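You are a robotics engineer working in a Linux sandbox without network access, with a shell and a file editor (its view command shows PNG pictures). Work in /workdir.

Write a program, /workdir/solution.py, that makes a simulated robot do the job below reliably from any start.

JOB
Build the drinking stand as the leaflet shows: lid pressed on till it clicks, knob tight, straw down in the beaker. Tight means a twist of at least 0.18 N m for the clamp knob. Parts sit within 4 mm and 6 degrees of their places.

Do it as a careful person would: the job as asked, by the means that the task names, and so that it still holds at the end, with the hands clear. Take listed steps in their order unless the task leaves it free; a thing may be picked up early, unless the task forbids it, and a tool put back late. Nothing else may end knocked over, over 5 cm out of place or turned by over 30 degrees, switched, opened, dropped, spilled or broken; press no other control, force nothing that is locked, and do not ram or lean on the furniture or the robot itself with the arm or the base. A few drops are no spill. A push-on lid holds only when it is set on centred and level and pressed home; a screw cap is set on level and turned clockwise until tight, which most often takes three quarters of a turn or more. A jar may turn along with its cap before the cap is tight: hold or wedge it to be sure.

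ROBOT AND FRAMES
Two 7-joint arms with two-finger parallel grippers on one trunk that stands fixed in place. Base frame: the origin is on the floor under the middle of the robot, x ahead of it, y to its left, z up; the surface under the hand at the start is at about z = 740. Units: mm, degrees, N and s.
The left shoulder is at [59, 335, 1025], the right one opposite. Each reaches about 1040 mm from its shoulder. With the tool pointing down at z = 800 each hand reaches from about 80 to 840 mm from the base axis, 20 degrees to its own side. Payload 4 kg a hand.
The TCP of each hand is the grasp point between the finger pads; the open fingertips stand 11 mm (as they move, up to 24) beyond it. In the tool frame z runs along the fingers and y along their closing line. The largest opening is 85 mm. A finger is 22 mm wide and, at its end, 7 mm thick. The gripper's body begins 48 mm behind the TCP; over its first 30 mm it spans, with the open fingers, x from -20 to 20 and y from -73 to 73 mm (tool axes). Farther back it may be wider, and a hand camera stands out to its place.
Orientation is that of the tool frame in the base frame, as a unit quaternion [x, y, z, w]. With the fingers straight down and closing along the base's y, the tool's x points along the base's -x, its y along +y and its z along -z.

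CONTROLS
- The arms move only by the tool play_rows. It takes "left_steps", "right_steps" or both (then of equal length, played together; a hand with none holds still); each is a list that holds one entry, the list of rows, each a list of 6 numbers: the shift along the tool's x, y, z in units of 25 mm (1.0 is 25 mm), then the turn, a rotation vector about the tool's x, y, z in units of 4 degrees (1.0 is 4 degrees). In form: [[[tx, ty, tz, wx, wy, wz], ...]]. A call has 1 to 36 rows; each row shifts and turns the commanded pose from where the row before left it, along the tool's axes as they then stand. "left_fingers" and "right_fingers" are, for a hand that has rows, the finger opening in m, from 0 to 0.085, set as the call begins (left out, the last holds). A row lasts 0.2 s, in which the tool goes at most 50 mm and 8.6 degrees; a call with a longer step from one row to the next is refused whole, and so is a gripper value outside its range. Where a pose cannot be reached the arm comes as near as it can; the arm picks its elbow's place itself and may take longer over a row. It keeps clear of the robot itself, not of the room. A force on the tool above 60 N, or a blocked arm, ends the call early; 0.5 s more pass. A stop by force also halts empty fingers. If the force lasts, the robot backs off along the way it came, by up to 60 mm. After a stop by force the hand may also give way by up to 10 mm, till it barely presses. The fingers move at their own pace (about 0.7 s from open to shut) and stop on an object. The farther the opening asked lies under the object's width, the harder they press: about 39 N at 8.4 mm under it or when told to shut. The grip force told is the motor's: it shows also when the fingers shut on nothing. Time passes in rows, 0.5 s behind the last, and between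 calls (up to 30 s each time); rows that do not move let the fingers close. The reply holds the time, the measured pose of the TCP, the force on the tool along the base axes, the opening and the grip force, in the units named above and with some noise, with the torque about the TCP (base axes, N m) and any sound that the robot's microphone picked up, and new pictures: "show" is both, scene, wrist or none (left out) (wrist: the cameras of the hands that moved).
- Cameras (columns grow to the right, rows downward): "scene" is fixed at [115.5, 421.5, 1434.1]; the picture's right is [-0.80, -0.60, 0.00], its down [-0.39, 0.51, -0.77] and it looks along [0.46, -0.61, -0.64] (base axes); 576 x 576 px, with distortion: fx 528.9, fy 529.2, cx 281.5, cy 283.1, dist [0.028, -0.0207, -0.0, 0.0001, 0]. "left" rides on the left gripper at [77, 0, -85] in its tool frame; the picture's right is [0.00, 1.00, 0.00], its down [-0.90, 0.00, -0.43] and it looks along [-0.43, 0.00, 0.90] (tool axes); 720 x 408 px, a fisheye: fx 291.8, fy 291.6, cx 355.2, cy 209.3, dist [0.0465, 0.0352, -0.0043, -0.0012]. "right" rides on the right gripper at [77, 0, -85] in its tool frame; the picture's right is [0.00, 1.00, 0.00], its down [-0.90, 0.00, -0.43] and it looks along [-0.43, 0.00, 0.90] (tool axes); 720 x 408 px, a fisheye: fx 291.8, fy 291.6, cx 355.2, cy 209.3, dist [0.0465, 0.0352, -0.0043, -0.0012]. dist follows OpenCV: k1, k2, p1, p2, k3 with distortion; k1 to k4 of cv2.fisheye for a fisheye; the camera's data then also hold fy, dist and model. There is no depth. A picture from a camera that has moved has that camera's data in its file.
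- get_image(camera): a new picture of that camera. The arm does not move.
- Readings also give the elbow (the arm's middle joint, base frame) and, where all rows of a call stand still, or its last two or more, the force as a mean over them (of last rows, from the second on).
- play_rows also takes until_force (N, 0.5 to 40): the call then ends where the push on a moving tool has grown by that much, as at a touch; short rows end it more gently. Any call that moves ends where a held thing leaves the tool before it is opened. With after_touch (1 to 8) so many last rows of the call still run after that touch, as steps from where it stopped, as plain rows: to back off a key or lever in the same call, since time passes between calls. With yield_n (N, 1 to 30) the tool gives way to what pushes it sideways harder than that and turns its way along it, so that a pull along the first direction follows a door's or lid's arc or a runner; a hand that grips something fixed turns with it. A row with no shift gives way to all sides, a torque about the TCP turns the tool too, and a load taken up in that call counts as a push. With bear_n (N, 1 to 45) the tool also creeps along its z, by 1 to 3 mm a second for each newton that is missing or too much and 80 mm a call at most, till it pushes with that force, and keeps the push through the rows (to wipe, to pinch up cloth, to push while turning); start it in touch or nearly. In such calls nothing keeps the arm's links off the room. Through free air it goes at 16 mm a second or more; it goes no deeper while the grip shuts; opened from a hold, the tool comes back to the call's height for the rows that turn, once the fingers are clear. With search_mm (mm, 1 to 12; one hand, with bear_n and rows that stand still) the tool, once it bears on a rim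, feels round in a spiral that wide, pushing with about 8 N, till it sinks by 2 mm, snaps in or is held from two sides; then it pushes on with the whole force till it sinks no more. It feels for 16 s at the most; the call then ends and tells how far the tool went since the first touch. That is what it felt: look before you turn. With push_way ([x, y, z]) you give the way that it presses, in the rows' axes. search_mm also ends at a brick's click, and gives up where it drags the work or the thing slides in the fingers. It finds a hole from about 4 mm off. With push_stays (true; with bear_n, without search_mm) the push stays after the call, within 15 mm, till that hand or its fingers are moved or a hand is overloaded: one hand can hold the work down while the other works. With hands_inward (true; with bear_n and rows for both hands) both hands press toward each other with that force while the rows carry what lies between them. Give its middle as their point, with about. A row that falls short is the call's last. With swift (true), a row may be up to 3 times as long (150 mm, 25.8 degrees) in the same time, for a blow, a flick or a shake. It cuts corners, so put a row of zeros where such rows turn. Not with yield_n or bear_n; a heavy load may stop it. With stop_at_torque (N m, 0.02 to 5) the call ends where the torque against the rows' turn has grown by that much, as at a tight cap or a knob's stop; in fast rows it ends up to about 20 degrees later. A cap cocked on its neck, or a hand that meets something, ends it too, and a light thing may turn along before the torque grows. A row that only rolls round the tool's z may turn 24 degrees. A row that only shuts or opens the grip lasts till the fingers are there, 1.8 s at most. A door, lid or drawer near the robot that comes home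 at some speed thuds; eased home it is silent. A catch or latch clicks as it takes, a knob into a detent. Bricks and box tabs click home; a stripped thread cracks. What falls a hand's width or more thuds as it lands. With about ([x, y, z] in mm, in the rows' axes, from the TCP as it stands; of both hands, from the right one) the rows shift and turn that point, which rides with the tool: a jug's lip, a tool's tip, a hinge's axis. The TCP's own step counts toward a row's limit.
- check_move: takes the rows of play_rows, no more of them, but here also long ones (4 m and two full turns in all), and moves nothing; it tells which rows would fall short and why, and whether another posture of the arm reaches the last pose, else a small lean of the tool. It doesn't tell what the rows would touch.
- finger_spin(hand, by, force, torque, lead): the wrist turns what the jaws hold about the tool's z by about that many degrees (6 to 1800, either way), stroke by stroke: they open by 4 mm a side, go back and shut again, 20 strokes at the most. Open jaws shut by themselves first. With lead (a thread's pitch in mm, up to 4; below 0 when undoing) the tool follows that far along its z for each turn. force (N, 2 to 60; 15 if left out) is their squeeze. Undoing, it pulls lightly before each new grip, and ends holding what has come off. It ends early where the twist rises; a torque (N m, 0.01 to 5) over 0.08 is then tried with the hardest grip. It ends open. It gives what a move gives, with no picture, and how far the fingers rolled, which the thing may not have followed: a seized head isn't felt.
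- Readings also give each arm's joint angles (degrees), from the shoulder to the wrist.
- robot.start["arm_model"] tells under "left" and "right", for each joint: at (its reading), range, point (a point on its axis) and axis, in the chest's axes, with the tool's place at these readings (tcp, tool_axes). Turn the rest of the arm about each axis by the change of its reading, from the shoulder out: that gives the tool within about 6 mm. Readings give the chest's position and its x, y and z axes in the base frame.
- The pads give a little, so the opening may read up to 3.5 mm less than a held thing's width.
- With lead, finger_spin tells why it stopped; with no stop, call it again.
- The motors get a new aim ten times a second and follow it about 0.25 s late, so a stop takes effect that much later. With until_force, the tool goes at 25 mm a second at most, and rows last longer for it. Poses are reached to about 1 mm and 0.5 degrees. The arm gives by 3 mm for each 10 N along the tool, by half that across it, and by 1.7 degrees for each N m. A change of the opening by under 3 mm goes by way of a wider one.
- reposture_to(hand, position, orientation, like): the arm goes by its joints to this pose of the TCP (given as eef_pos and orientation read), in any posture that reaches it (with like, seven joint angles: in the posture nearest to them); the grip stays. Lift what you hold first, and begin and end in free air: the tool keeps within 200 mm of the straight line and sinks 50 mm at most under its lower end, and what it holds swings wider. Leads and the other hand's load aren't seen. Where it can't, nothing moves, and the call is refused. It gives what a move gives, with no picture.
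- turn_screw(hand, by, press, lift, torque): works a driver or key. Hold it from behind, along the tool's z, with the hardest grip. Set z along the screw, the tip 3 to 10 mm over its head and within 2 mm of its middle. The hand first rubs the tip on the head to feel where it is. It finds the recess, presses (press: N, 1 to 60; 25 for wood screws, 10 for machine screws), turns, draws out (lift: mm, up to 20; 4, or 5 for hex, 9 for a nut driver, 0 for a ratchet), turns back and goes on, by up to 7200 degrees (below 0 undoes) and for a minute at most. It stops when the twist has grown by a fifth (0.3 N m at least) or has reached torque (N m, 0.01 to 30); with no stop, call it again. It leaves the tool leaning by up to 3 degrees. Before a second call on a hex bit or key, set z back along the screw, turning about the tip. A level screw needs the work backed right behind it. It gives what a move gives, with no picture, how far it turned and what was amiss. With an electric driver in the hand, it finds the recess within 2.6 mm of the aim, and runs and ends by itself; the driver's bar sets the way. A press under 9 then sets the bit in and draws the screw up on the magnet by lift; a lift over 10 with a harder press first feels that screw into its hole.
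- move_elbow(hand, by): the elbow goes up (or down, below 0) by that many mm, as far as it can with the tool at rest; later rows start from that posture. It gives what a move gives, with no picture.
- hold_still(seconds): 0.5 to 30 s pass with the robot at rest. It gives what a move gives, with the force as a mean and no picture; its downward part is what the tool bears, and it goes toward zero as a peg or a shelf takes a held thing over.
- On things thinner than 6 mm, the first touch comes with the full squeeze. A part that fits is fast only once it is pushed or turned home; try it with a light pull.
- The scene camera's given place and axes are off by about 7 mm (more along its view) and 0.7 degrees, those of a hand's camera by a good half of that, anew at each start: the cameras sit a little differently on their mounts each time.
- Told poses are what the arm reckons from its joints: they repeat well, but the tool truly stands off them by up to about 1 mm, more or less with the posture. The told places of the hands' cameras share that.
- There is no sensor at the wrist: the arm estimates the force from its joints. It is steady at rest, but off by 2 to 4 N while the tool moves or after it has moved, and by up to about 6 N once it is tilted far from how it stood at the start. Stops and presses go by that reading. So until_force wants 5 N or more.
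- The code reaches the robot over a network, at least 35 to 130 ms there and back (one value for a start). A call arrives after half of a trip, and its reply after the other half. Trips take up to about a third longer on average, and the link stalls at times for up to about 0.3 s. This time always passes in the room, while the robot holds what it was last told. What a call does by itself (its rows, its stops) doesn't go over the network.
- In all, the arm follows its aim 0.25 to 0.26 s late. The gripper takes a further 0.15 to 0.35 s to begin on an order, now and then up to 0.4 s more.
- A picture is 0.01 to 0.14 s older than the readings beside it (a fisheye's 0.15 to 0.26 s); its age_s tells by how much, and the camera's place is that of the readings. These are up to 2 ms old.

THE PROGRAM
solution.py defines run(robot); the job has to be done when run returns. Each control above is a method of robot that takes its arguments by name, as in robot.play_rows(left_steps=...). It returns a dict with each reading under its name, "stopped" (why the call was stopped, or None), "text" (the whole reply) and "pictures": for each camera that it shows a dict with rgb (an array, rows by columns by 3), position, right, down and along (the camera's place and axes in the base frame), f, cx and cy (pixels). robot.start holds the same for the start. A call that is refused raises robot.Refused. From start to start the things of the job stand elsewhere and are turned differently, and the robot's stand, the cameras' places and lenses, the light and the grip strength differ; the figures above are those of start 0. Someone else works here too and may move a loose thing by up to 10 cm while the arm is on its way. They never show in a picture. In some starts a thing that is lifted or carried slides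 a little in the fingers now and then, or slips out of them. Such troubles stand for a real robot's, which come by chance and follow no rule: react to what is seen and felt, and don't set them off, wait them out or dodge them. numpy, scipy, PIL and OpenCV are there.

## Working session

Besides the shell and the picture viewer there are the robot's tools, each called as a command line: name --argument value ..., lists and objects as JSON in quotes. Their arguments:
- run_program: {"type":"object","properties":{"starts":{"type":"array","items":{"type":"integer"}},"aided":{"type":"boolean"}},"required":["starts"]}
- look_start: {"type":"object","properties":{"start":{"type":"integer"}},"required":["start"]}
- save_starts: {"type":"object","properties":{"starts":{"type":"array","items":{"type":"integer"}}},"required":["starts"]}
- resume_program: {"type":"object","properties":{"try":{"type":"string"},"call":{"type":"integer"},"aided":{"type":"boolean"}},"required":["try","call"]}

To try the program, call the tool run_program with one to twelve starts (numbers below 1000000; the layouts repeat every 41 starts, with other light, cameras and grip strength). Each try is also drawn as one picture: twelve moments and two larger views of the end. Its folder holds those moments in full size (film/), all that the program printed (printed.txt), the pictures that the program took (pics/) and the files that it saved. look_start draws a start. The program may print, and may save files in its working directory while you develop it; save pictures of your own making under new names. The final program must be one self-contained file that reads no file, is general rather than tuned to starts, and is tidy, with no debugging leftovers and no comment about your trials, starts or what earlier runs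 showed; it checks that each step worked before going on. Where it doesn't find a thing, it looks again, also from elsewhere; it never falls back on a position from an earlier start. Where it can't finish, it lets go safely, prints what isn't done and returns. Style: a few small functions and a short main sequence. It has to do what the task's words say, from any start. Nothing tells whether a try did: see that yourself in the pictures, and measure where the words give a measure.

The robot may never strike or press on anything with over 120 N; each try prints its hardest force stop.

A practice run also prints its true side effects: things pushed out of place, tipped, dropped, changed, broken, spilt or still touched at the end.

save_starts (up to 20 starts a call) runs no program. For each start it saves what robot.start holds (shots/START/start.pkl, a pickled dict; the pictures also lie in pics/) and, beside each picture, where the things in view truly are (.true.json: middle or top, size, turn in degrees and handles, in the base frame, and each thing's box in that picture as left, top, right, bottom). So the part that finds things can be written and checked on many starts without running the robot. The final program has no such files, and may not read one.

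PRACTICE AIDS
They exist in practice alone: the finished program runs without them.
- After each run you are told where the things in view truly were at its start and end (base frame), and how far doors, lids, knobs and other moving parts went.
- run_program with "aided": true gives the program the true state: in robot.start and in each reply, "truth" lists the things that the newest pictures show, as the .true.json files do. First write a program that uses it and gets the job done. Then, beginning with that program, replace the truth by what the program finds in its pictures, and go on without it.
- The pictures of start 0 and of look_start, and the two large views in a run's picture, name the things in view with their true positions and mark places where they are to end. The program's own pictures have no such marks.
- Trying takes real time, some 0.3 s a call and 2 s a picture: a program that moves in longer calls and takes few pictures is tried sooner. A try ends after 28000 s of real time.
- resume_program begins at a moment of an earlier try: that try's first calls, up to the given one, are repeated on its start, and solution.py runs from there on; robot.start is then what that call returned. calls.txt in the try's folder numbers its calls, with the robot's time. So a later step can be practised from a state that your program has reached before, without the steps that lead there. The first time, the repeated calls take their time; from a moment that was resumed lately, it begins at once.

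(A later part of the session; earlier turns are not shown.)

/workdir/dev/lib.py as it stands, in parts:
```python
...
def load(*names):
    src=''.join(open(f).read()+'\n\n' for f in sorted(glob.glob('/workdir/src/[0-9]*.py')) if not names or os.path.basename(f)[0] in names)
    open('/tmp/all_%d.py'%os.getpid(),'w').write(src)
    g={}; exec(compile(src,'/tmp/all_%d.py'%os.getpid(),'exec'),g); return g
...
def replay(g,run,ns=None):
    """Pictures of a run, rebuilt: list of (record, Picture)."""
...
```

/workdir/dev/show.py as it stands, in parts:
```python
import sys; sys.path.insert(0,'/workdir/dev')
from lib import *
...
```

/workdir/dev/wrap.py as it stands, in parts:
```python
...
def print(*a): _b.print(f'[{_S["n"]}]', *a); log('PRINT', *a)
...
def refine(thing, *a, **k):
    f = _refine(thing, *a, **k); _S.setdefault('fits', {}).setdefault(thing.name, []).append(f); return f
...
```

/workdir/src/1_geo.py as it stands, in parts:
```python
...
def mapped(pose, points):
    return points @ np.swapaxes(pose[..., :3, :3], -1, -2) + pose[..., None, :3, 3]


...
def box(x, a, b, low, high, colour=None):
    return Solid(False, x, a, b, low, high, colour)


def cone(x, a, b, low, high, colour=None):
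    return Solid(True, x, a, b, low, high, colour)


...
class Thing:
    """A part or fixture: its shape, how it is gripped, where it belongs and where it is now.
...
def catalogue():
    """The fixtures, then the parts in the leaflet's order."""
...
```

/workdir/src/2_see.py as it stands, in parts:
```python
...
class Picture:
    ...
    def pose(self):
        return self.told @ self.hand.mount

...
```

```bash
cd /workdir; python3 dev/show.py 017_start3 97,175,344,420 1 - 2; grep -n "" runs/017_start3/log.txt | cut -c1-220 | sed -n 1,140p
```

```text
1:[2] reposture_to left [ 349.7  469.9 1099.8] op 85.3 F [-1.0, -0.2, -0.4]  []
2:[4] reposture_to right [ 349.5 -470.  1099.7] op 85.3 F [0.8, 0.6, 0.7]  []
3:[7]   at left [ 480.  359. 1069.   15.    0.    0.] J [-49.  44. -94.  83.  45.  98. 126.] tw -141
4:[11]   at left [ 469.  131. 1070.   95.   -0.    0.] J [-10.  32. -64.  76.  29.  89.  34.] tw -34
5:[15]   at left [ 620.  280. 1059.  185.   -0.    0.] J [-11.  41. -38.  52.  24.  94. -24.] tw 28
6:[21]   at right [ 480. -360. 1069.  -15.    0.   -0.] J [-49.  44. -94.  82.  45.  98. 126.] tw 141
7:[25]   at right [ 472. -131. 1070.  -95.   -0.   -0.] J [-10.  32. -64.  75.  29.  89.  35.] tw 34
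8:[29]   at right [ 620. -280. 1060. -185.    0.   -0.] J [-11.  40. -38.  52.  23.  93. -24.] tw -28
9:[30] mount left 3 [ 0.97  1.53  6.76  0.25  0.05 -0.35]
10:[30] mount right 3 [ 0.18  5.7   1.84 -0.29 -0.17 -0.17]
11:[30] find leaflet  None [ 769.1 -189.9  866.3] [-0.9 -0.   0.5] 1.12/0.46 0.67/0.18 n584
12:[30] find block  None [ 530.5 -348.1  739.7] [0. 0. 1.] 1.29/0.67 n880
13:[30] find base  None [510.  -90.3 739.4] [0. 0. 1.] 1.21/0.71 1.20/0.70 n2349
14:[30] find post  block [ 518.7 -320.4  744.4] [-0. -0.  1.] 0.30/0.26 0.39/0.20 1.09/0.67 n913
15:[30] find ring  None [398.7  48.7 739.7] [-0. -0.  1.] 1.38/0.67 0.79/0.36 0.84/0.40 n1272
16:[30] find spacer  None [469.9  57.9 740. ] [ 0. -0.  1.] 1.12/0.48 1.06/0.42 0.94/0.38 0.62/0.15 0.55/0.13 n1052
17:[30] find beaker  None [329.5 143.1 740. ] [-0. -0.  1.] 1.27/0.66 0.71/0.28 0.54/0.17 0.67/0.26 n562
18:[30] find lid  None [600.5 102.4 740. ] [0. 0. 1.] 1.30/0.64 n1026
19:[30] find guide  None [ 328.5 -172.3  739.8] [0. 0. 1.] 1.31/0.68 0.85/0.38 n920
20:[30] find knob  None [ 384.1 -592.5  739.9] [-0.  0.  1.] 1.24/0.58 0.65/0.22 1.00/0.32 1.07/0.44 0.99/0.30 n355
21:[30] find straw  block [ 543.5 -380.4  743.7] [ 0. -0.  1.] 0.50/0.25 1.05/0.61 n295
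22:[33]   at right [ 362. -160.  830. -190.    0.    0.] J [  4.  30. -34. 122.  28.  36. -67.] tw -81
23:[37]   at right [ 363. -160.  830. -105.   -0.    0.] J [-10.  39. -57. 121.  48.  46.  -3.] tw 3
24:[41]   at right [ 363. -159.  830.  -20.    0.    0.] J [-17.  52. -75. 121.  61.  61.  69.] tw 89
25:[42] mount right 6 [ 0.95  6.58  2.88 -0.15 -0.26 -0.18]
26:[47]   at left [331. 143. 918. 190.  -0.  -0.] J [-92. -35. -97. 117. -39.  65.   3.] tw 85
27:[51]   at left [330. 142. 920. 105.   0.  -0.] J [-101.  -21. -119.  117.  -23.   54.   69.] tw 1
28:[55]   at left [330. 144. 920.  20.   0.  -0.] J [-117.  -16. -140.  118.  -13.   51.  144.] tw -85
29:[56] mount left 6 [ 1.07  1.4   6.42  0.24 -0.07 -0.17]
30:[57] PLAN post right cost 3 onto base take [ 518.6 -320.4  892.1  -68.     0.     0. ] put [510.1 -90.3 900.1 -90.   -0.   -0. ]
31:[62]   at right [ 518. -320.  957.  -68.   -0.   -0.] J [-39.  49. -79.  90.  48.  82.  69.] tw 80
32:[63]   see post  0.96/0.68 n163  ERR [ 1.5 -1.5 -0.2] yaw 0.1 
33:[63]   see block  1.42/0.77 1.42/0.77 n185  ERR [ 0.7 -0.9 -0.3] yaw 0.1 
34:[66]   at right [ 519. -322.  892.  -67.   -0.    0.] J [-39.  53. -74.  96.  53.  74.  66.] tw 80
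35:[67]   see post  1.09/0.68 n163  ERR [ 1.7 -2.3 -0.6] yaw 0.5 
36:[67]   see block  1.44/0.75 1.40/0.71 n150  ERR [ 0.9 -1.3 -0.4] yaw 0.2 
37:[73]   at right [510. -90. 938. -90.   0.   0.] J [ -5.  49. -66.  82.  45.  78.  28.] tw 35
38:[74]   see post held 1.16/0.67 1.16/0.68 0.79/0.27 0.78/0.28 0.79/0.28 n134  ERR [ 0.4 -2.5 -1.2] yaw 0.6 tilt1 slid 0.9
39:[74]   see base  1.16/0.68 0.71/0.23 n253  ERR [ 0.4 -1.1 -0.6] yaw -0.1 
40:[76] play_rows right [510.3 -91.8 900.4] op 15.8 F [2.3, -0.1, 2.1] stopped in row 4 (right hand): the force on the to ["stopped in row 4 (right hand): the force on the tool changed by as much as was asked; the comman
41:[76] lower post -0.1
42:[79]   at right [510. -91. 966. -91.  -0.  -0.] J [ -4.  46. -65.  78.  42.  82.  29.] tw 35
43:[80]   see base  1.16/0.72 0.65/0.27 n311  ERR [ 0.  -1.  -0.7] yaw -0.0 
44:[80] seated post True 1.10/0.68 n163  ERR [-0.  -1.4 -0.3] yaw -0.1 rel [ 0.5 -0.  -0.1  0.   0.  -0. ]
45:[81] PLAN ring right cost 45 onto post take [375.6  18.  770.1  53.  -30.    0. ] put [ 509.9 -129.8  813.6 -270.1  -30.    -0. ]
46:[84]   at right [356.  -9. 827.  53. -30.  -0.] J [ -3.  60. -78. 134. 110.  56.  90.] tw 140
47:[85]   see ring  1.42/0.72 1.42/0.71 n336  ERR [ 0.5  0.  -0.5] yaw 0.1 
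48:[88]   at right [376.  18. 770.  53. -30.  -0.] J [  2.  69. -70. 130. 120.  58.  89.] tw 142
49:[89]   see ring  1.15/0.48 1.15/0.48 n315  ERR [ 0.7 -0.1 -0.5] yaw 0.2 
50:[96]   at right [ 510. -130.  967. -270.  -30.    0.] J [-17.  31. -34.  95. -17.  53. -93.] tw -127
51:[102]   at right [375.  18. 813.  53. -31.   0.] J [ -2.  67. -79. 130. 112.  61.  95.] tw 142
52:[103]   see ring held 1.08/0.47 1.11/0.48 1.13/0.49 1.13/0.47 1.25/0.58 n212  ERR [-0.1  0.1 -0. ] yaw 0.3 slid 1.8
53:[105] play_rows right [376.2  19.2 770.7] op 11.9 F [1.0, 0.1, 2.8] stopped in row 5 (right hand): the force on the to ["stopped in row 5 (right hand): the force on the tool changed by as much as was asked; the comman
54:[105] lower ring 1.4
55:[107] PRINT Trying again: the base is not where it was.
56:[112]   at left [ 455.  304. 1066.   16.    0.    0.] J [-146.  -16. -136.   88.  -11.   81.  176.] tw -131
57:[116]   at left [ 505.  201. 1066.  114.   -0.   -0.] J [-131.  -31. -117.   75.  -27.   89.   76.] tw -25
58:[120]   at left [ 641.  382. 1058.  197.   -0.   -0.] J [-166.  -50. -110.   45.  -49.  106.   13.] tw 27
59:[126]   at right [ 455. -304. 1065.  -16.    0.   -1.] J [ -44.   46. -101.   88.   46.  100.  112.] tw 131
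60:[130]   at right [ 505. -201. 1067. -114.    0.    0.] J [-20.  35. -67.  75.  32.  90.  24.] tw 25
61:[134]   at right [ 640. -382. 1059. -197.    0.   -0.] J [-20.  44. -41.  46.  27.  96. -26.] tw -27
62:[135] find leaflet  None [ 766.6 -192.9  867.3] [-0.9 -0.   0.5] 1.14/0.49 n453
63:[135] find block  None [ 530.6 -347.7  739.6] [0. 0. 1.] 1.32/0.66 n1039
64:[135] find base  None [510.  -90.5 739.6] [0. 0. 1.] 0.60/0.27 1.10/0.65 0.55/0.19 n2066
65:[135] find ring  None [399.3  49.2 739.6] [-0. -0.  1.] 0.24/0.24 1.39/0.67 0.91/0.47 0.80/0.38 n1226
66:[135] find spacer  None [470.   57.6 740. ] [0. 0. 1.] 1.22/0.53 1.20/0.52 1.21/0.55 0.62/0.15 0.60/0.15 n647
67:[135] find beaker  None [329.4 143.1 739.9] [-0.  0.  1.] 1.22/0.60 0.76/0.33 0.58/0.17 n586
68:[135] find lid  None [600.4 102.4 739.8] [0. 0. 1.] 1.27/0.61 n1029
69:[135] find guide  None [ 328.8 -172.3  739.8] [ 0. -0.  1.] 1.35/0.71 0.88/0.41 n986
70:[135] find knob  None [ 384.3 -591.5  739.9] [ 0. -0.  1.] 1.17/0.53 0.54/0.12 0.60/0.16 1.03/0.40 1.01/0.38 n355
71:[135] find straw  block [ 542.5 -379.8  743.6] [ 0. -0.  1.] 0.13/0.10 1.14/0.61 n437
72:[136] PLAN ring right cost 48 onto post take [376.1  18.7 770.   52.7 -30.    0. ] put [ 510.  -129.3  814.  -269.9  -30.     0. ]
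73:[140]   at right [356.  -6. 827.  53. -30.   0.] J [ -3.  59. -77. 134. 109.  55.  90.] tw 140
74:[141]   see ring  1.41/0.70 1.41/0.70 n337  ERR [ 0.8 -0.1 -0.5] yaw -0.4 
75:[144]   at right [376.  19. 770.  53. -30.   0.] J [  2.  68. -70. 130. 120.  57.  87.] tw 141
76:[145]   see ring  1.17/0.50 1.17/0.50 n314  ERR [ 1.  -0.3 -0.4] yaw -0.4 
77:[152]   at right [ 510. -129.  967. -270.  -30.    0.] J [ -9.  28. -21.  95. -24.  56. -86.] tw -127
78:[153]   see ring held 1.09/0.46 1.12/0.48 0.96/0.33 n211  ERR [ 0.4 -0.1 -0.2] yaw 0.2 slid 0.4
79:[153]   see post  0.93/0.67 n69  ERR [ 0.2 -0.7 -0.1] yaw -0.4 
80:[153]   see base  0.85/0.54 0.39/0.16 0.60/0.08 0.45/0.14 0.77/0.48 n101  ERR [ 0.4 -1.2 -0.4] yaw -0.1 
81:[155] play_rows right [ 509.5 -129.   813.8] op 11.9 F [2.9, -0.1, 2.7] stopped in row 14 (right hand): the force on the t ["stopped in row 14 (right hand): the force on the tool changed by as much as was asked; the c
82:[155] lower ring 0.5
83:[158]   at right [ 509. -162.  870. -271.  -30.    0.] J [-13.  37. -22. 103. -26.  43. -76.] tw -127
84:[159]   see base  1.04/0.55 0.38/0.08 n224  ERR [ 0.4 -0.9 -0.7] yaw 0.3 
85:[159] seated ring True 1.25/0.54 n316  ERR [ 0.6 -1.9  0.7] yaw -0.5 tilt3 rel [ 1.  -0.1 -0.4  0.   0.2 -0.8]
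86:[160] PLAN spacer right cost 13 onto post take [ 468.    52.   822.1 -109.5   40.    -0. ] put [509.9 -96.1 881.2 -90.   39.9   0. ]
87:[163]   at right [ 455.   13.  872. -110.   40.    0.] J [  -6.   40.  -46.  120.  150.    1. -104.] tw 3
88:[164]   see spacer  1.24/0.55 1.22/0.54 1.07/0.45 1.06/0.45 n214  ERR [-0.1 -1.  -0.1] yaw -1.1 
89:[167]   at right [ 468.   50.  822. -109.   40.   -0.] J [  -0.   50.  -44.  116.  149.    7. -100.] tw 2
90:[168]   see spacer  1.08/0.56 0.83/0.32 0.52/0.15 0.62/0.19 n256  ERR [-0.  -1.5 -0.2] yaw 0.5 
91:[174]   at right [ 509.  -97. 1018.  -90.   40.   -0.] J [-22.  30. -39.  93. 155. -56. -89.] tw 54
92:[179]   at right [ 468.   52.  864. -108.   40.    0.] J [  1.  42. -41. 114. 144.  -1. -99.] tw 4
93:[180]   see spacer held 1.14/0.60 1.13/0.59 0.79/0.23 1.33/0.65 1.32/0.67 n199  ERR [-0.2 -1.5 -0.5] yaw -0.6 slid 0.9
94:[182] play_rows right [467.8  52.2 821.8] op 24.8 F [0.9, 0.8, 2.4] stopped in row 5 (right hand): the force on the to ["stopped in row 5 (right hand): the force on the tool changed by as much as was asked; the comman
95:[182] lower spacer -0.3
96:[184] PRINT Trying again: the base is not where it was.
97:[189] check left hand would fall short: row 2 (row 2: joint 1, 7 at its end (1 is at the shoulder); short by 31.0 mm and 10.0 degrees; another posture of the arm reaches the last pose)
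98:[189] PRINT Trying again: no free way for the left arm.
99:[192]   at left [ 540.  339. 1063.   25.    0.    0.] J [-157.  -29. -134.   72.  -20.   87.  175.] tw -132
100:[196]   at left [ 462.  118. 1069.  103.   -0.   -0.] J [-117.  -31. -114.   77.  -28.   90.   77.] tw -23
101:[200]   at left [ 628.  276. 1058.  201.   -0.   -0.] J [-152.  -51. -103.   49.  -52.  106.    1.] tw 43
102:[206]   at right [ 540. -338. 1062.  -25.    0.   -0.] J [ 35.  33.  66.  75. 150. -90.   2.] tw 132
103:[210]   at right [ 462. -118. 1070. -103.   -0.    0.] J [  73.   43.   93.   80.  137. -100.  -91.] tw 24
104:[214]   at right [ 628. -277. 1058. -201.   -0.   -0.] J [  32.   55.   91.   52.  118. -112. -175.] tw -42
105:[215] find leaflet  None [ 764.9 -190.8  867. ] [-0.9 -0.   0.5] 1.08/0.44 0.51/0.18 n554
106:[215] find block  None [ 529.9 -348.   739.8] [0. 0. 1.] 1.30/0.68 n783
107:[215] find base  None [509.7 -90.7 739.5] [0. 0. 1.] 1.15/0.70 0.47/0.12 0.42/0.12 n1505
108:[215] find spacer  None [469.8  60.1 740. ] [-0.  0.  1.] 0.23/0.26 1.31/0.62 1.25/0.57 1.03/0.39 0.58/0.16 n520
109:[215] find beaker  None [331.  143.1 740. ] [-0. -0.  1.] 1.28/0.66 0.58/0.18 0.73/0.29 0.80/0.38 n503
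110:[215] find lid  None [600.7 102.2 739.8] [-0.  0.  1.] 1.34/0.67 n1021
111:[215] find guide  None [ 328.2 -172.6  739.9] [-0. -0.  1.] 1.29/0.66 0.82/0.37 0.67/0.34 n561
112:[215] find knob  None [ 383.9 -591.9  740. ] [-0. -0.  1.] 1.23/0.55 1.09/0.38 1.04/0.39 1.02/0.41 n292
113:[215] find straw  block [ 543.2 -380.3  743.8] [ 0. -0.  1.] 0.20/0.12 1.17/0.64 n424
114:[216] PLAN spacer right cost 15 onto post take [ 467.9   54.4  822.1 -108.4   40.     0. ] put [509.4 -95.9 881.5 -90.4  39.9   0. ]
115:[219]   at right [ 455.   15.  872. -108.   40.    0.] J [ 72.  55.  76. 122.  78. -80. -57.] tw 5
116:[220]   see spacer  1.27/0.57 1.26/0.57 0.91/0.29 1.07/0.45 n214  ERR [ 0.7 -0.6 -0. ] yaw -1.4 
117:[223]   at right [ 468.   53.  822. -110.   40.    0.] J [ 73.  62.  70. 119.  69. -77. -60.] tw -1
118:[224]   see spacer  1.13/0.61 0.82/0.29 0.56/0.15 0.64/0.18 n256  ERR [ 0.  -1.  -0.1] yaw -0.2 
119:[230]   at right [ 509.  -97. 1020.  -91.   40.   -0.] J [ 48.  41.  74.  96. 107. -99. -55.] tw 53
120:[235]   at right [ 467.   55.  863. -109.   40.    1.] J [ 70.  49.  62. 117.  78. -66. -59.] tw 2
121:[236]   see spacer held 1.14/0.59 1.13/0.60 0.78/0.23 1.29/0.61 1.30/0.64 n200  ERR [ 0.5 -0.7 -0.1] yaw 0.9 slid 0.5
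122:[238] play_rows right [468.4  54.7 821.6] op 24.5 F [1.7, 0.7, 3.2] stopped in row 5 (right hand): the force on the to ["stopped in row 5 (right hand): the force on the tool changed by as much as was asked; the comma
123:[238] lower spacer -0.3
124:[240] PRINT Trying again: the base is not where it was.
125:[247]   at left [ 526.  415. 1069.   30.    0.   -0.] J [-172.  -26. -144.   73.  -15.   86.  176.] tw -136
126:[251]   at left [ 442.   90. 1065.  115.   -1.   -0.] J [-120.  -26. -131.   78.  -19.   86.   53.] tw -7
127:[255]   at left [ 667.  300. 1053.  187.   -0.    0.] J [-164.  -50. -124.   37.  -42.  104.    8.] tw 22
128:[261]   at right [ 525. -415. 1069.  -30.    0.    0.] J [ 28.  34.  70.  75. 149. -92.   8.] tw 136
129:[265]   at right [ 444.  -90. 1066. -115.   -0.    0.] J [  77.   47.  100.   80.  132. -103. -103.] tw 7
130:[269]   at right [ 668. -298. 1054. -187.   -0.    0.] J [  23.   56.   82.   39.  118. -111. -168.] tw -22
131:[270] find leaflet  None [ 764.6 -190.3  866.9] [-0.9 -0.   0.5] 1.09/0.47 n472
132:[270] find block  None [ 530.2 -348.   739.7] [0. 0. 1.] 1.17/0.61 n817
133:[270] find base DOUBT None [509.7 -90.7 739.5] [0. 0. 1.] 0.52/0.17 0.53/0.20 0.47/0.16 n1828
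134:[270] find spacer  None [469.8  63.3 740. ] [ 0. -0.  1.] 0.14/0.22 1.29/0.63 1.05/0.40 0.88/0.33 0.57/0.20 n464
135:[270] find beaker  None [330.5 143.1 739.9] [-0. -0.  1.] 1.22/0.61 0.63/0.21 n651
136:[270] find lid  None [600.6 102.3 739.7] [-0.  0.  1.] 1.27/0.61 n1029
137:[270] find guide  None [ 328.2 -172.   739.9] [-0. -0.  1.] 1.28/0.64 0.87/0.40 n624
138:[270] find knob  None [ 383.8 -591.8  740. ] [0. 0. 1.] 1.15/0.52 1.00/0.40 0.94/0.32 1.02/0.43 n281
139:[270] find straw  block [ 541.6 -379.7  743.8] [ 0. -0.  1.] 0.17/0.11 1.09/0.66 n327
140:[273] check left hand would fall short: row 2 (row 2: joint 1, 7 at its end (1 is at the shoulder); short by 55.0 mm and 12.0 degrees; another posture of the arm reaches the last pose)
```

View /tmp/m.png

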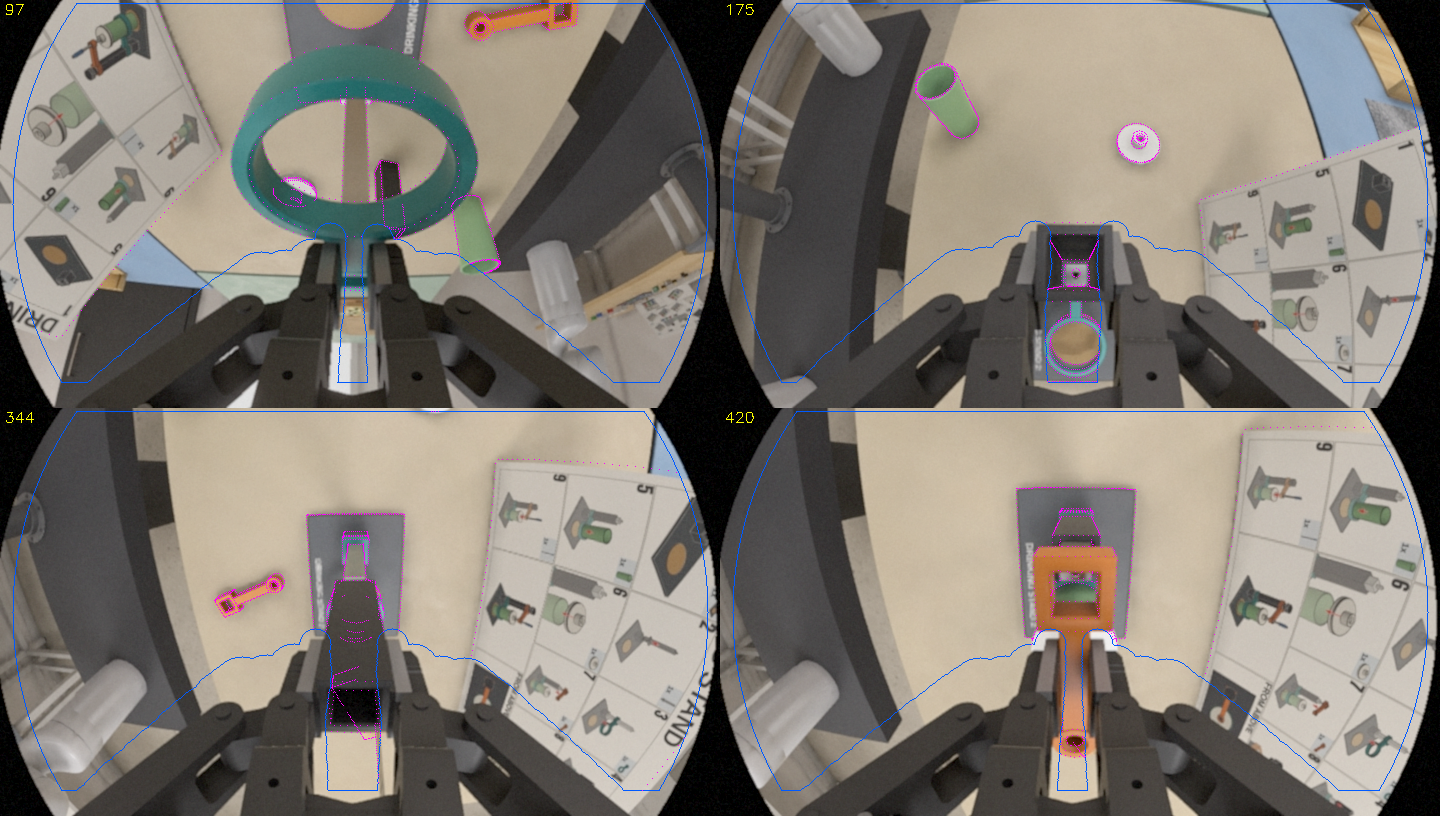

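```bash
cd /workdir; grep -E "held|PLAN|lower|seated" runs/017_start3/log.txt | cut -c1-200 | sed -n 18,70p
```

```text
[329] PLAN spacer right cost 18 onto post take [ 469.    62.2  829.2 -111.3   -0.     0. ] put [509.6 -89.9 888.6 -90.5  -0.1   0.1]
[344]   see spacer held 1.10/0.53 1.25/0.68 0.83/0.24 0.83/0.25 n119  ERR [ 0.3 -3.5 -2.6] yaw 0.7 slid 4.8
[347]   see spacer held 1.23/0.67 1.23/0.67 0.83/0.22 n119  ERR [ 0.2 -3.4 -3.4] yaw 0.3 tilt1 slid 0.2
[349] lower spacer -1.9
[353] seated spacer True 1.21/0.68 n135  ERR [ 0.  -2.9 -1.1] yaw 0.3 rel [ 1.6  0.4 -0.3  0.2  0.   0.4]
[354] PLAN beaker right cost 9 onto ring take [330.1 141.8 841.7 -88.5   0.    0.1] put [ 508.4 -170.6  852.4 -120.9    0.1   -0.1]
[369]   see beaker held 1.29/0.69 1.32/0.72 1.31/0.71 n168  ERR [ 0.6 -1.  -0.3] slid 1.2
[371] lower beaker 1.3
[375] seated beaker True 1.30/0.68 n221  ERR [-0.3 -0.8 -1.1] rel [ 0.7 -0.1 -0.2  0.1  0.2  0. ]
[377] PLAN lid right cost 23 onto beaker take [ 598.    99.9  780.4 -138.8   10.     0. ] put [ 507.8 -173.3  896.5 -120.2   10.1   -0.1]
[392]   see lid held 0.88/0.41 1.05/0.56 0.83/0.38 0.78/0.28 n135  ERR [-0.1 -0.8  1.8] slid 2.8
[395]   see lid held 1.04/0.56 1.05/0.57 0.77/0.25 n135  ERR [ 0.8 -0.6  1.4] tilt1 slid 0.4
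[397] lower lid 4.9
[404] seated lid True 1.22/0.57 n185  ERR [ 0.1 -1.3 -1.7] rel [ 1.2 -0.7  0.1 -0.  -0.  -0. ]
[405] PLAN guide right cost 18 onto post take [ 360.2 -160.4  767.6   21.2    0.    -0. ] put [ 509.3 -124.3  926.4  -89.9   -0.1    0.2]
[420]   see guide held 1.23/0.61 1.23/0.61 0.80/0.32 1.22/0.60 1.01/0.39 n170  ERR [ 0.1 -0.4 -0.9] yaw 0.2 tilt1 slid 1.1
[422] lower guide 14.3
[425]   see guide held 1.20/0.60 1.21/0.60 0.96/0.35 1.21/0.60 n166  ERR [ 0.7 -0.7  0.1] yaw -0.3 tilt1 slid 0.3
[427] lower guide 16.1
[430]   see guide held 1.23/0.62 1.22/0.62 1.20/0.59 1.04/0.41 n166  ERR [-0.1 -1.2  0.2] yaw -0.3 tilt1 slid 0.1
[432] lower guide 1.4
[436] seated guide True 1.24/0.55 n245  ERR [ 0.4 -0.2 -0.8] yaw -0.1 tilt3 rel [ 0.6  0.6 -0.1  0.1  0.3 -0. ]
[437] PLAN knob right cost 1 onto post take [ 383.9 -591.7  772.5 -176.    -0.    -0. ] put [ 510.3  -91.2  947.  -120.1    0.2   -0. ]
[452]   see knob held 0.92/0.31 1.11/0.50 1.00/0.40 1.00/0.40 n49  ERR [-1.9 -2.6 -2.3] slid 4.6
[455]   see knob held 1.11/0.50 1.11/0.49 1.02/0.42 1.01/0.41 0.86/0.26 n51  ERR [-0.9 -2.7 -2.6] tilt2 slid 0.2
[457] lower knob 4.6
[464] seated knob True 1.19/0.53 n69  ERR [-0.4 -1.5 -1.2] rel [ 0.6 -0.3 -0.1  0.1  0.6  0. ]
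[465] PLAN straw right cost 2 onto guide take [ 542.  -387.5  961.3 -157.2   10.6   -1.6] put [ 509.4 -171.1  971.5 -120.1   10.2   -0. ]
[480]   see straw held 1.21/0.69 1.23/0.72 1.18/0.68 n87  ERR [-1.8 -3.7 -0.2] tilt1 slid 0.6
[482] lower straw 1.7
[486] seated straw True 0.93/0.46 n61  ERR [ 0.  -0.5 -2.7] tilt2 rel [ 0.8 -0.1 -0.6  0.4  0.1 -0. ]
```

```bash
cd /workdir; grep -E "see (spacer|knob|lid) " runs/017_start3/log.txt | cut -c1-140 | tail -14; python3 dev/show.py 017_start3 337,344,385,392,445,452 4 290,170,420,330 3
```

```text
[224]   see spacer  1.13/0.61 0.82/0.29 0.56/0.15 0.64/0.18 n256  ERR [ 0.  -1.  -0.1] yaw -0.2 
[236]   see spacer held 1.14/0.59 1.13/0.60 0.78/0.23 1.29/0.61 1.30/0.64 n200  ERR [ 0.5 -0.7 -0.1] yaw 0.9 slid 0.5
[333]   see spacer  1.32/0.59 1.32/0.59 0.95/0.28 1.20/0.55 n192  ERR [ 0.1 -1.4 -0.1] yaw 3.2 
[337]   see spacer  1.17/0.51 1.06/0.38 0.82/0.25 1.21/0.58 n176  ERR [ 0.5 -1.1 -0.2] yaw 0.4 
[344]   see spacer held 1.10/0.53 1.25/0.68 0.83/0.24 0.83/0.25 n119  ERR [ 0.3 -3.5 -2.6] yaw 0.7 slid 4.8
[347]   see spacer held 1.23/0.67 1.23/0.67 0.83/0.22 n119  ERR [ 0.2 -3.4 -3.4] yaw 0.3 tilt1 slid 0.2
[381]   see lid  1.36/0.73 1.36/0.72 n184  ERR [-0.4 -1.   0.1] 
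[385]   see lid  1.16/0.59 0.79/0.19 1.15/0.59 n161  ERR [-0.2 -1.   0.3] 
[392]   see lid held 0.88/0.41 1.05/0.56 0.83/0.38 0.78/0.28 n135  ERR [-0.1 -0.8  1.8] slid 2.8
[395]   see lid held 1.04/0.56 1.05/0.57 0.77/0.25 n135  ERR [ 0.8 -0.6  1.4] tilt1 slid 0.4
[441]   see knob  1.22/0.55 1.21/0.54 n72  ERR [-0.2 -0.6  0.4] 
[445]   see knob  1.08/0.47 1.09/0.47 n78  ERR [ 0.  -0.7  0.4] 
[452]   see knob held 0.92/0.31 1.11/0.50 1.00/0.40 1.00/0.40 n49  ERR [-1.9 -2.6 -2.3] slid 4.6
[455]   see knob held 1.11/0.50 1.11/0.49 1.02/0.42 1.01/0.41 0.86/0.26 n51  ERR [-0.9 -2.7 -2.6] tilt2 slid 0.2
```

View /tmp/m.png

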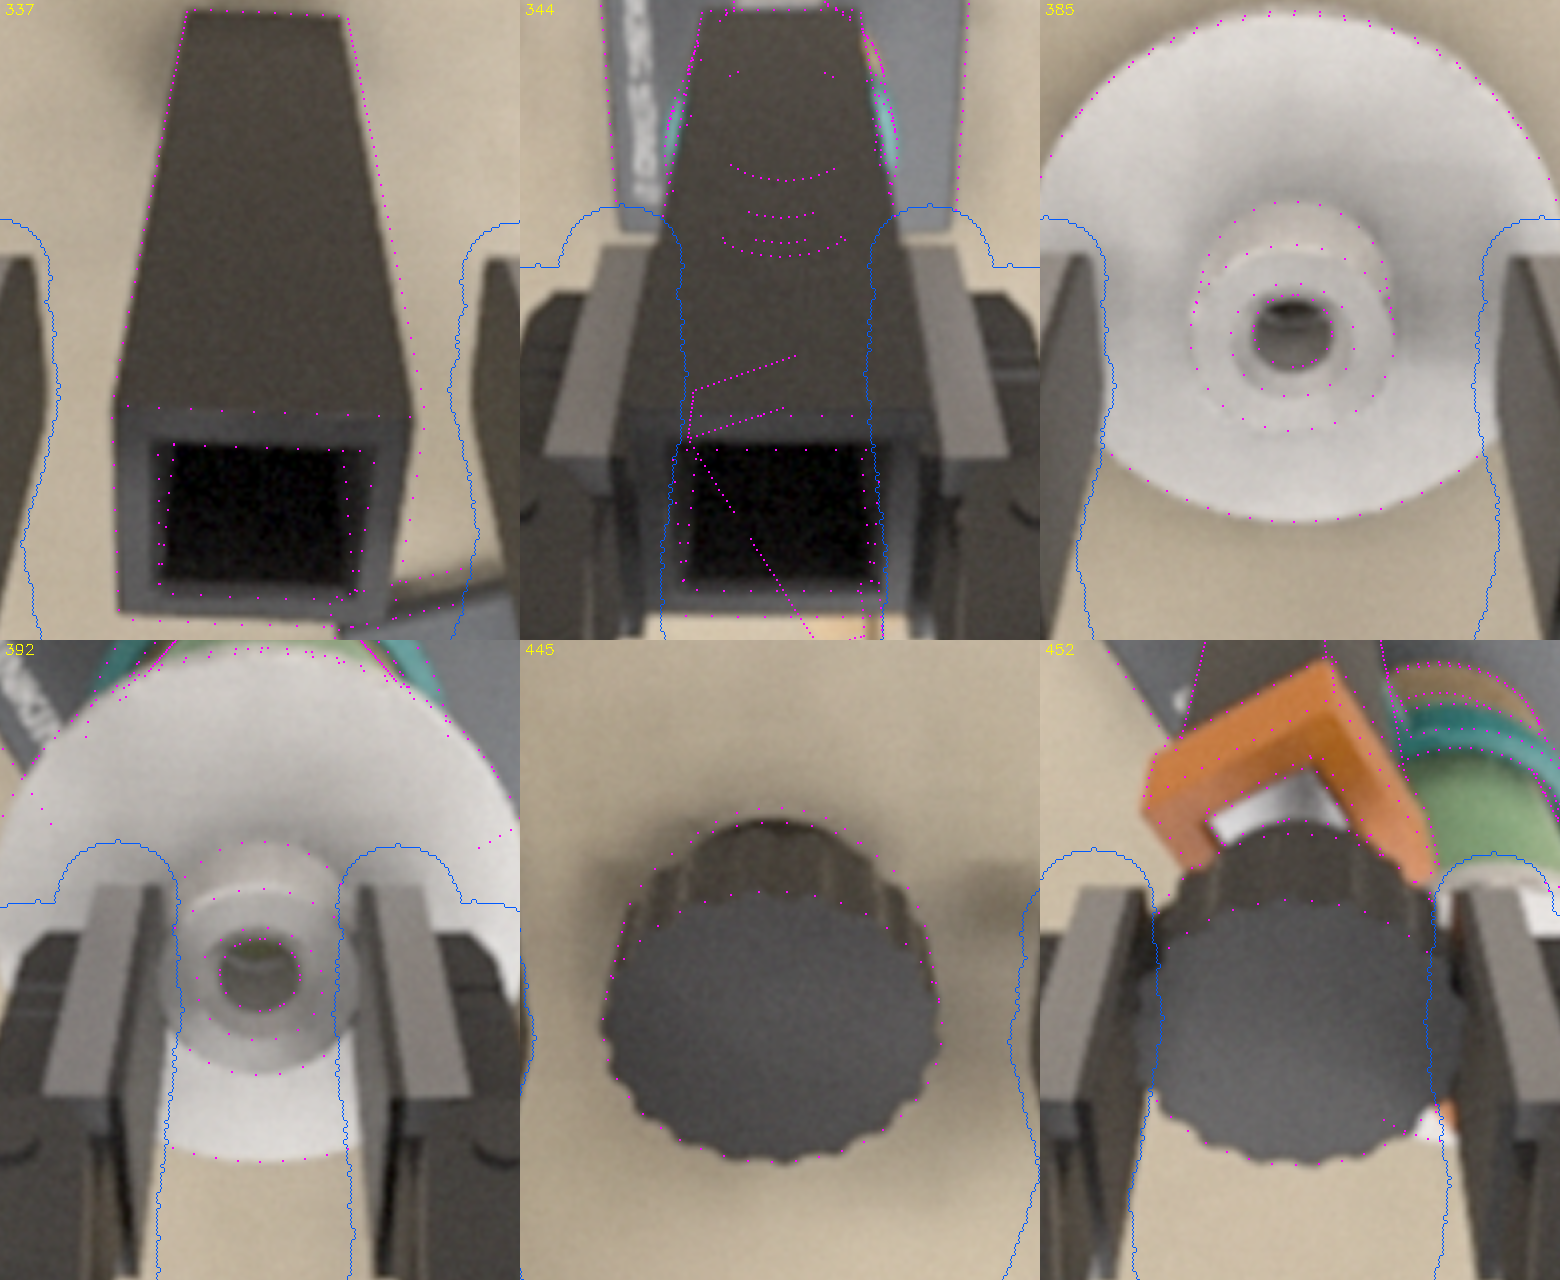

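```bash
cd /workdir; cat > dev/dims.py <<'E'
import sys; sys.path.insert(0,'/workdir/dev')
from lib import *
g=load('1','2'); globals().update(g)
R=[x for run in sys.argv[2:] for x in replay(g,run)]
M={
'spacer':([12.5,8.8,100],lambda a,b,h:[box(0,a,a,0,h,'black'),box(0,b,b,0,h)],4),
'knob':([13,11,16.7,25],lambda a,h,b,t:[cone(0,a,a,0,h,'black'),cone(0,b,b,h,t,'black')],0),
'lid':([32,7,10,10.7,24.5,4.2,6.5,22],lambda r,l,h,b,t,i,f,fz:[cone(0,26.5,26.5,0,l,'white'),cone(0,r,r,l,h,'white'),cone(0,b,b,h,t,'white'),cone(0,i,i,0,fz),cone(0,i,f,fz,t)],0),
'ring':([14.3,8.8,6,34.5,29.5,16,78],lambda a,b,w,o,i,h,x:[box(0,a,a,0,h,'teal'),box(30,16,w,0,h,'teal'),cone(x,o,o,0,h,'teal'),cone(x,i,i,0,h),box(0,b,b,0,h)],1),
'guide':([14.3,8.8,6,10.8,4.5,6.8,16,78,15],lambda a,b,w,o,i,f,h,x,t:[box(0,a,a,0,h,'orange'),box(42,28,w,h-t,t,'orange'),cone(x,o,o,0,h,'orange'),cone(x,i,i,0,h-2.5),cone(x,i,f,h-2.5,h),box(0,b,b,0,h)],1),
'beaker':([25,29,112,27],lambda a,b,h,i:[cone(0,a,b,0,h,'green'),cone(0,i-4,i,4,h)],0),
}
C=catalogue()
for name in sys.argv[1].split(','):
    x,make,turns=M[name]; x=np.array(x,float); S=[]
    for r,p in R:
        T=(r.get('after') or {}).get(name); 
        if T is None or r['held']==name or r['things'][name][1] or T[2,2]<.9: continue
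        d=norm(mapped(T,C[name].middle)[0]-p.pose[:3,3]); T=T.copy(); T[2,3]=740
        if d<240:
            f=refine(C[name],T,[p],[],[3,3,.15,.1,.1,3])
            if f.seen>60 and f.support>.4: S.append((p,f.pose,r['n'],d))
    print(name,[(n,round(d)) for _,_,n,d in S])
    def val(x):
        t=Thing(name,make(*x),turns); return np.array([refine(t,T,[p],[],[3,3,.15,.1,.1,3]).support for p,T,_,_ in S])
    best=val(x); print(' from',best)
    for st in (.6,.3,.3,.15):
        for i in range(len(x)):
            for s in (st,-st):
                for _ in range(4):
                    y=x.copy(); y[i]+=s; v=val(y)
                    if v.mean()>best.mean()+.002: x,best=y,v
                    else: break
    print(' to',x,best)
E
time python3 dev/dims.py spacer,knob,lid,ring,guide,beaker 017_start3 016_start3; python3 - <<'E'
import json,glob
f=sorted(glob.glob('/workdir/shots/3/pics/*scene*true.json')+glob.glob('/workdir/shots/3/*scene*true.json'))[0]
for t in json.load(open(f)): print({k:t[k] for k in t if k in('name','size','foot_top_z')})
E
```

```text
spacer [(164, 197), (168, 142), (220, 197), (224, 142), (333, 201), (337, 142)]
 from [0.56 0.57 0.59 0.63 0.59 0.5 ]
 to [ 11.9   8.2 101.2] [0.79 0.67 0.75 0.72 0.78 0.72]
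knob [(441, 183), (445, 126)]
 from [0.54 0.47]
 to [12.1  13.25 16.7  24.4 ] [0.67 0.6 ]
lid [(168, 229), (224, 228), (337, 197), (381, 192), (385, 134)]
 from [0.65 0.65 0.63 0.73 0.6 ]
 to [32.15  8.8   9.85 10.7  24.8   6.    6.35 22.  ] [0.76 0.76 0.75 0.79 0.67]
ring [(85, 172), (89, 110), (141, 171), (145, 111)]
 from [0.7  0.51 0.7  0.51]
 to [14.    7.9   6.   34.2  29.8  15.85 77.4 ] [0.81 0.72 0.79 0.71]
guide [(85, 152), (141, 153), (159, 240), (409, 185), (413, 129)]
 from [0.66 0.65 0.68 0.72 0.69]
 to [14.3   8.2   6.   10.5   4.2   6.8  15.85 78.   14.7 ] [0.75 0.74 0.76 0.78 0.74]
beaker [(103, 216), (168, 216), (224, 214), (337, 200), (358, 209), (362, 147)]
 from [0.67 0.73 0.75 0.77 0.57 0.66]
 to [ 24.7   29.15 112.    26.85] [0.72 0.79 0.81 0.8  0.57 0.6 ]
{}
{}
real	0m28.693s
user	0m25.489s
sys	0m2.769s
```

```bash
cd /workdir; awk -F'[][]' '$2>=419 && $2<=464' runs/017_start3/log.txt | grep -v " at " | cut -c1-170; python3 - <<'E'
import pickle
R=pickle.load(open('/workdir/runs/017_start3/pics.pkl','rb'))
for r in R:
    if r['n'] in (420,): print(r['truth']['guide'],r['truth']['post'])
E
```

```text
[420]   see guide held 1.23/0.61 1.23/0.61 0.80/0.32 1.22/0.60 1.01/0.39 n170  ERR [ 0.1 -0.4 -0.9] yaw 0.2 tilt1 slid 1.1
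[420]   see post  0.54/0.58 n54  ERR [ 0.3 -0.5 -0.9] yaw -0.3 
[420]   see base  1.19/0.80 0.95/0.51 n220  ERR [ 0.  -0.8 -1.2] yaw -0.1 
[422] play_rows right [ 508.9 -123.3  941.3] op 11.9 F [-1.9, 0.1, 2.5] stopped in row 3 (right hand): the force on the to ["stopped in row 3 (right hand): the force on t
[422] lower guide 14.3
[425]   see guide held 1.20/0.60 1.21/0.60 0.96/0.35 1.21/0.60 n166  ERR [ 0.7 -0.7  0.1] yaw -0.3 tilt1 slid 0.3
[425]   see post  0.58/0.59 n51  ERR [ 0.2 -0.7 -1. ] yaw -0.1 
[425]   see base  1.21/0.80 0.93/0.50 n219  ERR [-0.3 -0.9 -1.3] yaw 0.0 
[427] play_rows right [ 510.2 -121.   942.9] op 11.9 F [-1.1, 0.9, 2.7] stopped in row 3 (right hand): the force on the to ["stopped in row 3 (right hand): the force on t
[427] lower guide 16.1
[430]   see guide held 1.23/0.62 1.22/0.62 1.20/0.59 1.04/0.41 n166  ERR [-0.1 -1.2  0.2] yaw -0.3 tilt1 slid 0.1
[430]   see post  0.69/0.65 n55  ERR [ 0.3 -1.4 -1. ] yaw 0.1 
[430]   see base  1.23/0.81 0.94/0.50 0.48/0.13 n219  ERR [-0.3 -1.1 -1.3] yaw 0.1 
[432] play_rows right [ 511.1 -123.5  928.2] op 11.9 F [-1.4, -0.2, 2.9] stopped in row 4 (right hand): the force on the to ["stopped in row 4 (right hand): the force on 
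[432] lower guide 1.4
[436]   see base  1.21/0.78 0.92/0.48 n243  ERR [-0.2 -0.6 -1.4] yaw -0.1 
[436] seated guide True 1.24/0.55 n245  ERR [ 0.4 -0.2 -0.8] yaw -0.1 tilt3 rel [ 0.6  0.6 -0.1  0.1  0.3 -0. ]
[437] PLAN knob right cost 1 onto post take [ 383.9 -591.7  772.5 -176.    -0.    -0. ] put [ 510.3  -91.2  947.  -120.1    0.2   -0. ]
[441]   see knob  1.22/0.55 1.21/0.54 n72  ERR [-0.2 -0.6  0.4] 
[445]   see knob  1.08/0.47 1.09/0.47 n78  ERR [ 0.  -0.7  0.4] 
[452]   see knob held 0.92/0.31 1.11/0.50 1.00/0.40 1.00/0.40 n49  ERR [-1.9 -2.6 -2.3] slid 4.6
[452]   see post  0.90/0.66 n72  ERR [-0.5 -1.7 -1.1] yaw 0.0 
[452]   see base  1.18/0.74 0.96/0.50 n259  ERR [-0.2 -1.2 -1.4] yaw -0.0 
[455]   see knob held 1.11/0.50 1.11/0.49 1.02/0.42 1.01/0.41 0.86/0.26 n51  ERR [-0.9 -2.7 -2.6] tilt2 slid 0.2
[455]   see post  0.91/0.61 n48  ERR [-0.6 -1.7 -1.1] yaw 0.1 
[455]   see base  1.16/0.74 0.74/0.28 n274  ERR [-0.3 -1.2 -1.5] yaw 0.1 
[457] play_rows right [510.1 -91.  954.4] op 33.5 F [-0.8, -2.0, 2.0] stopped in row 3 (right hand): the force on the to ["stopped in row 3 (right hand): the force on the
[457] lower knob 4.6
[458] finger_spin right [508.6 -92.2 953.9] op 49.3 F [-0.4, 0.6, 1.3]  ['fingers rolled: 770.0', 'strokes: 5']
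[459] finger_spin right [508.3 -95.4 953.6] op 50.4 F [1.3, -0.2, 1.4]  ['fingers rolled: 720.0', 'strokes: 5']
[464]   see base  1.17/0.77 0.77/0.33 n244  ERR [-0.2 -1.  -1.5] yaw -0.0 
[464] seated knob True 1.19/0.53 n69  ERR [-0.4 -1.5 -1.2] rel [ 0.6 -0.3 -0.1  0.1  0.6  0. ]
{'name': 'straw guide', 'centre': [510.0, -129.0, 946.0], 'size': [103.0, 29.0, 16.0], 'yaw': -90.0, 'tilt': 1, 'foot_top_z': [937.0, 954.0]} {'name': 'square post', 'centre': [510.0, -90.0, 839.0], 'size': [28.0, 28.0, 173.0], 'yaw': -90.0, 'tilt': 0, 'foot_top_z': [753.0, 926.0]}
```

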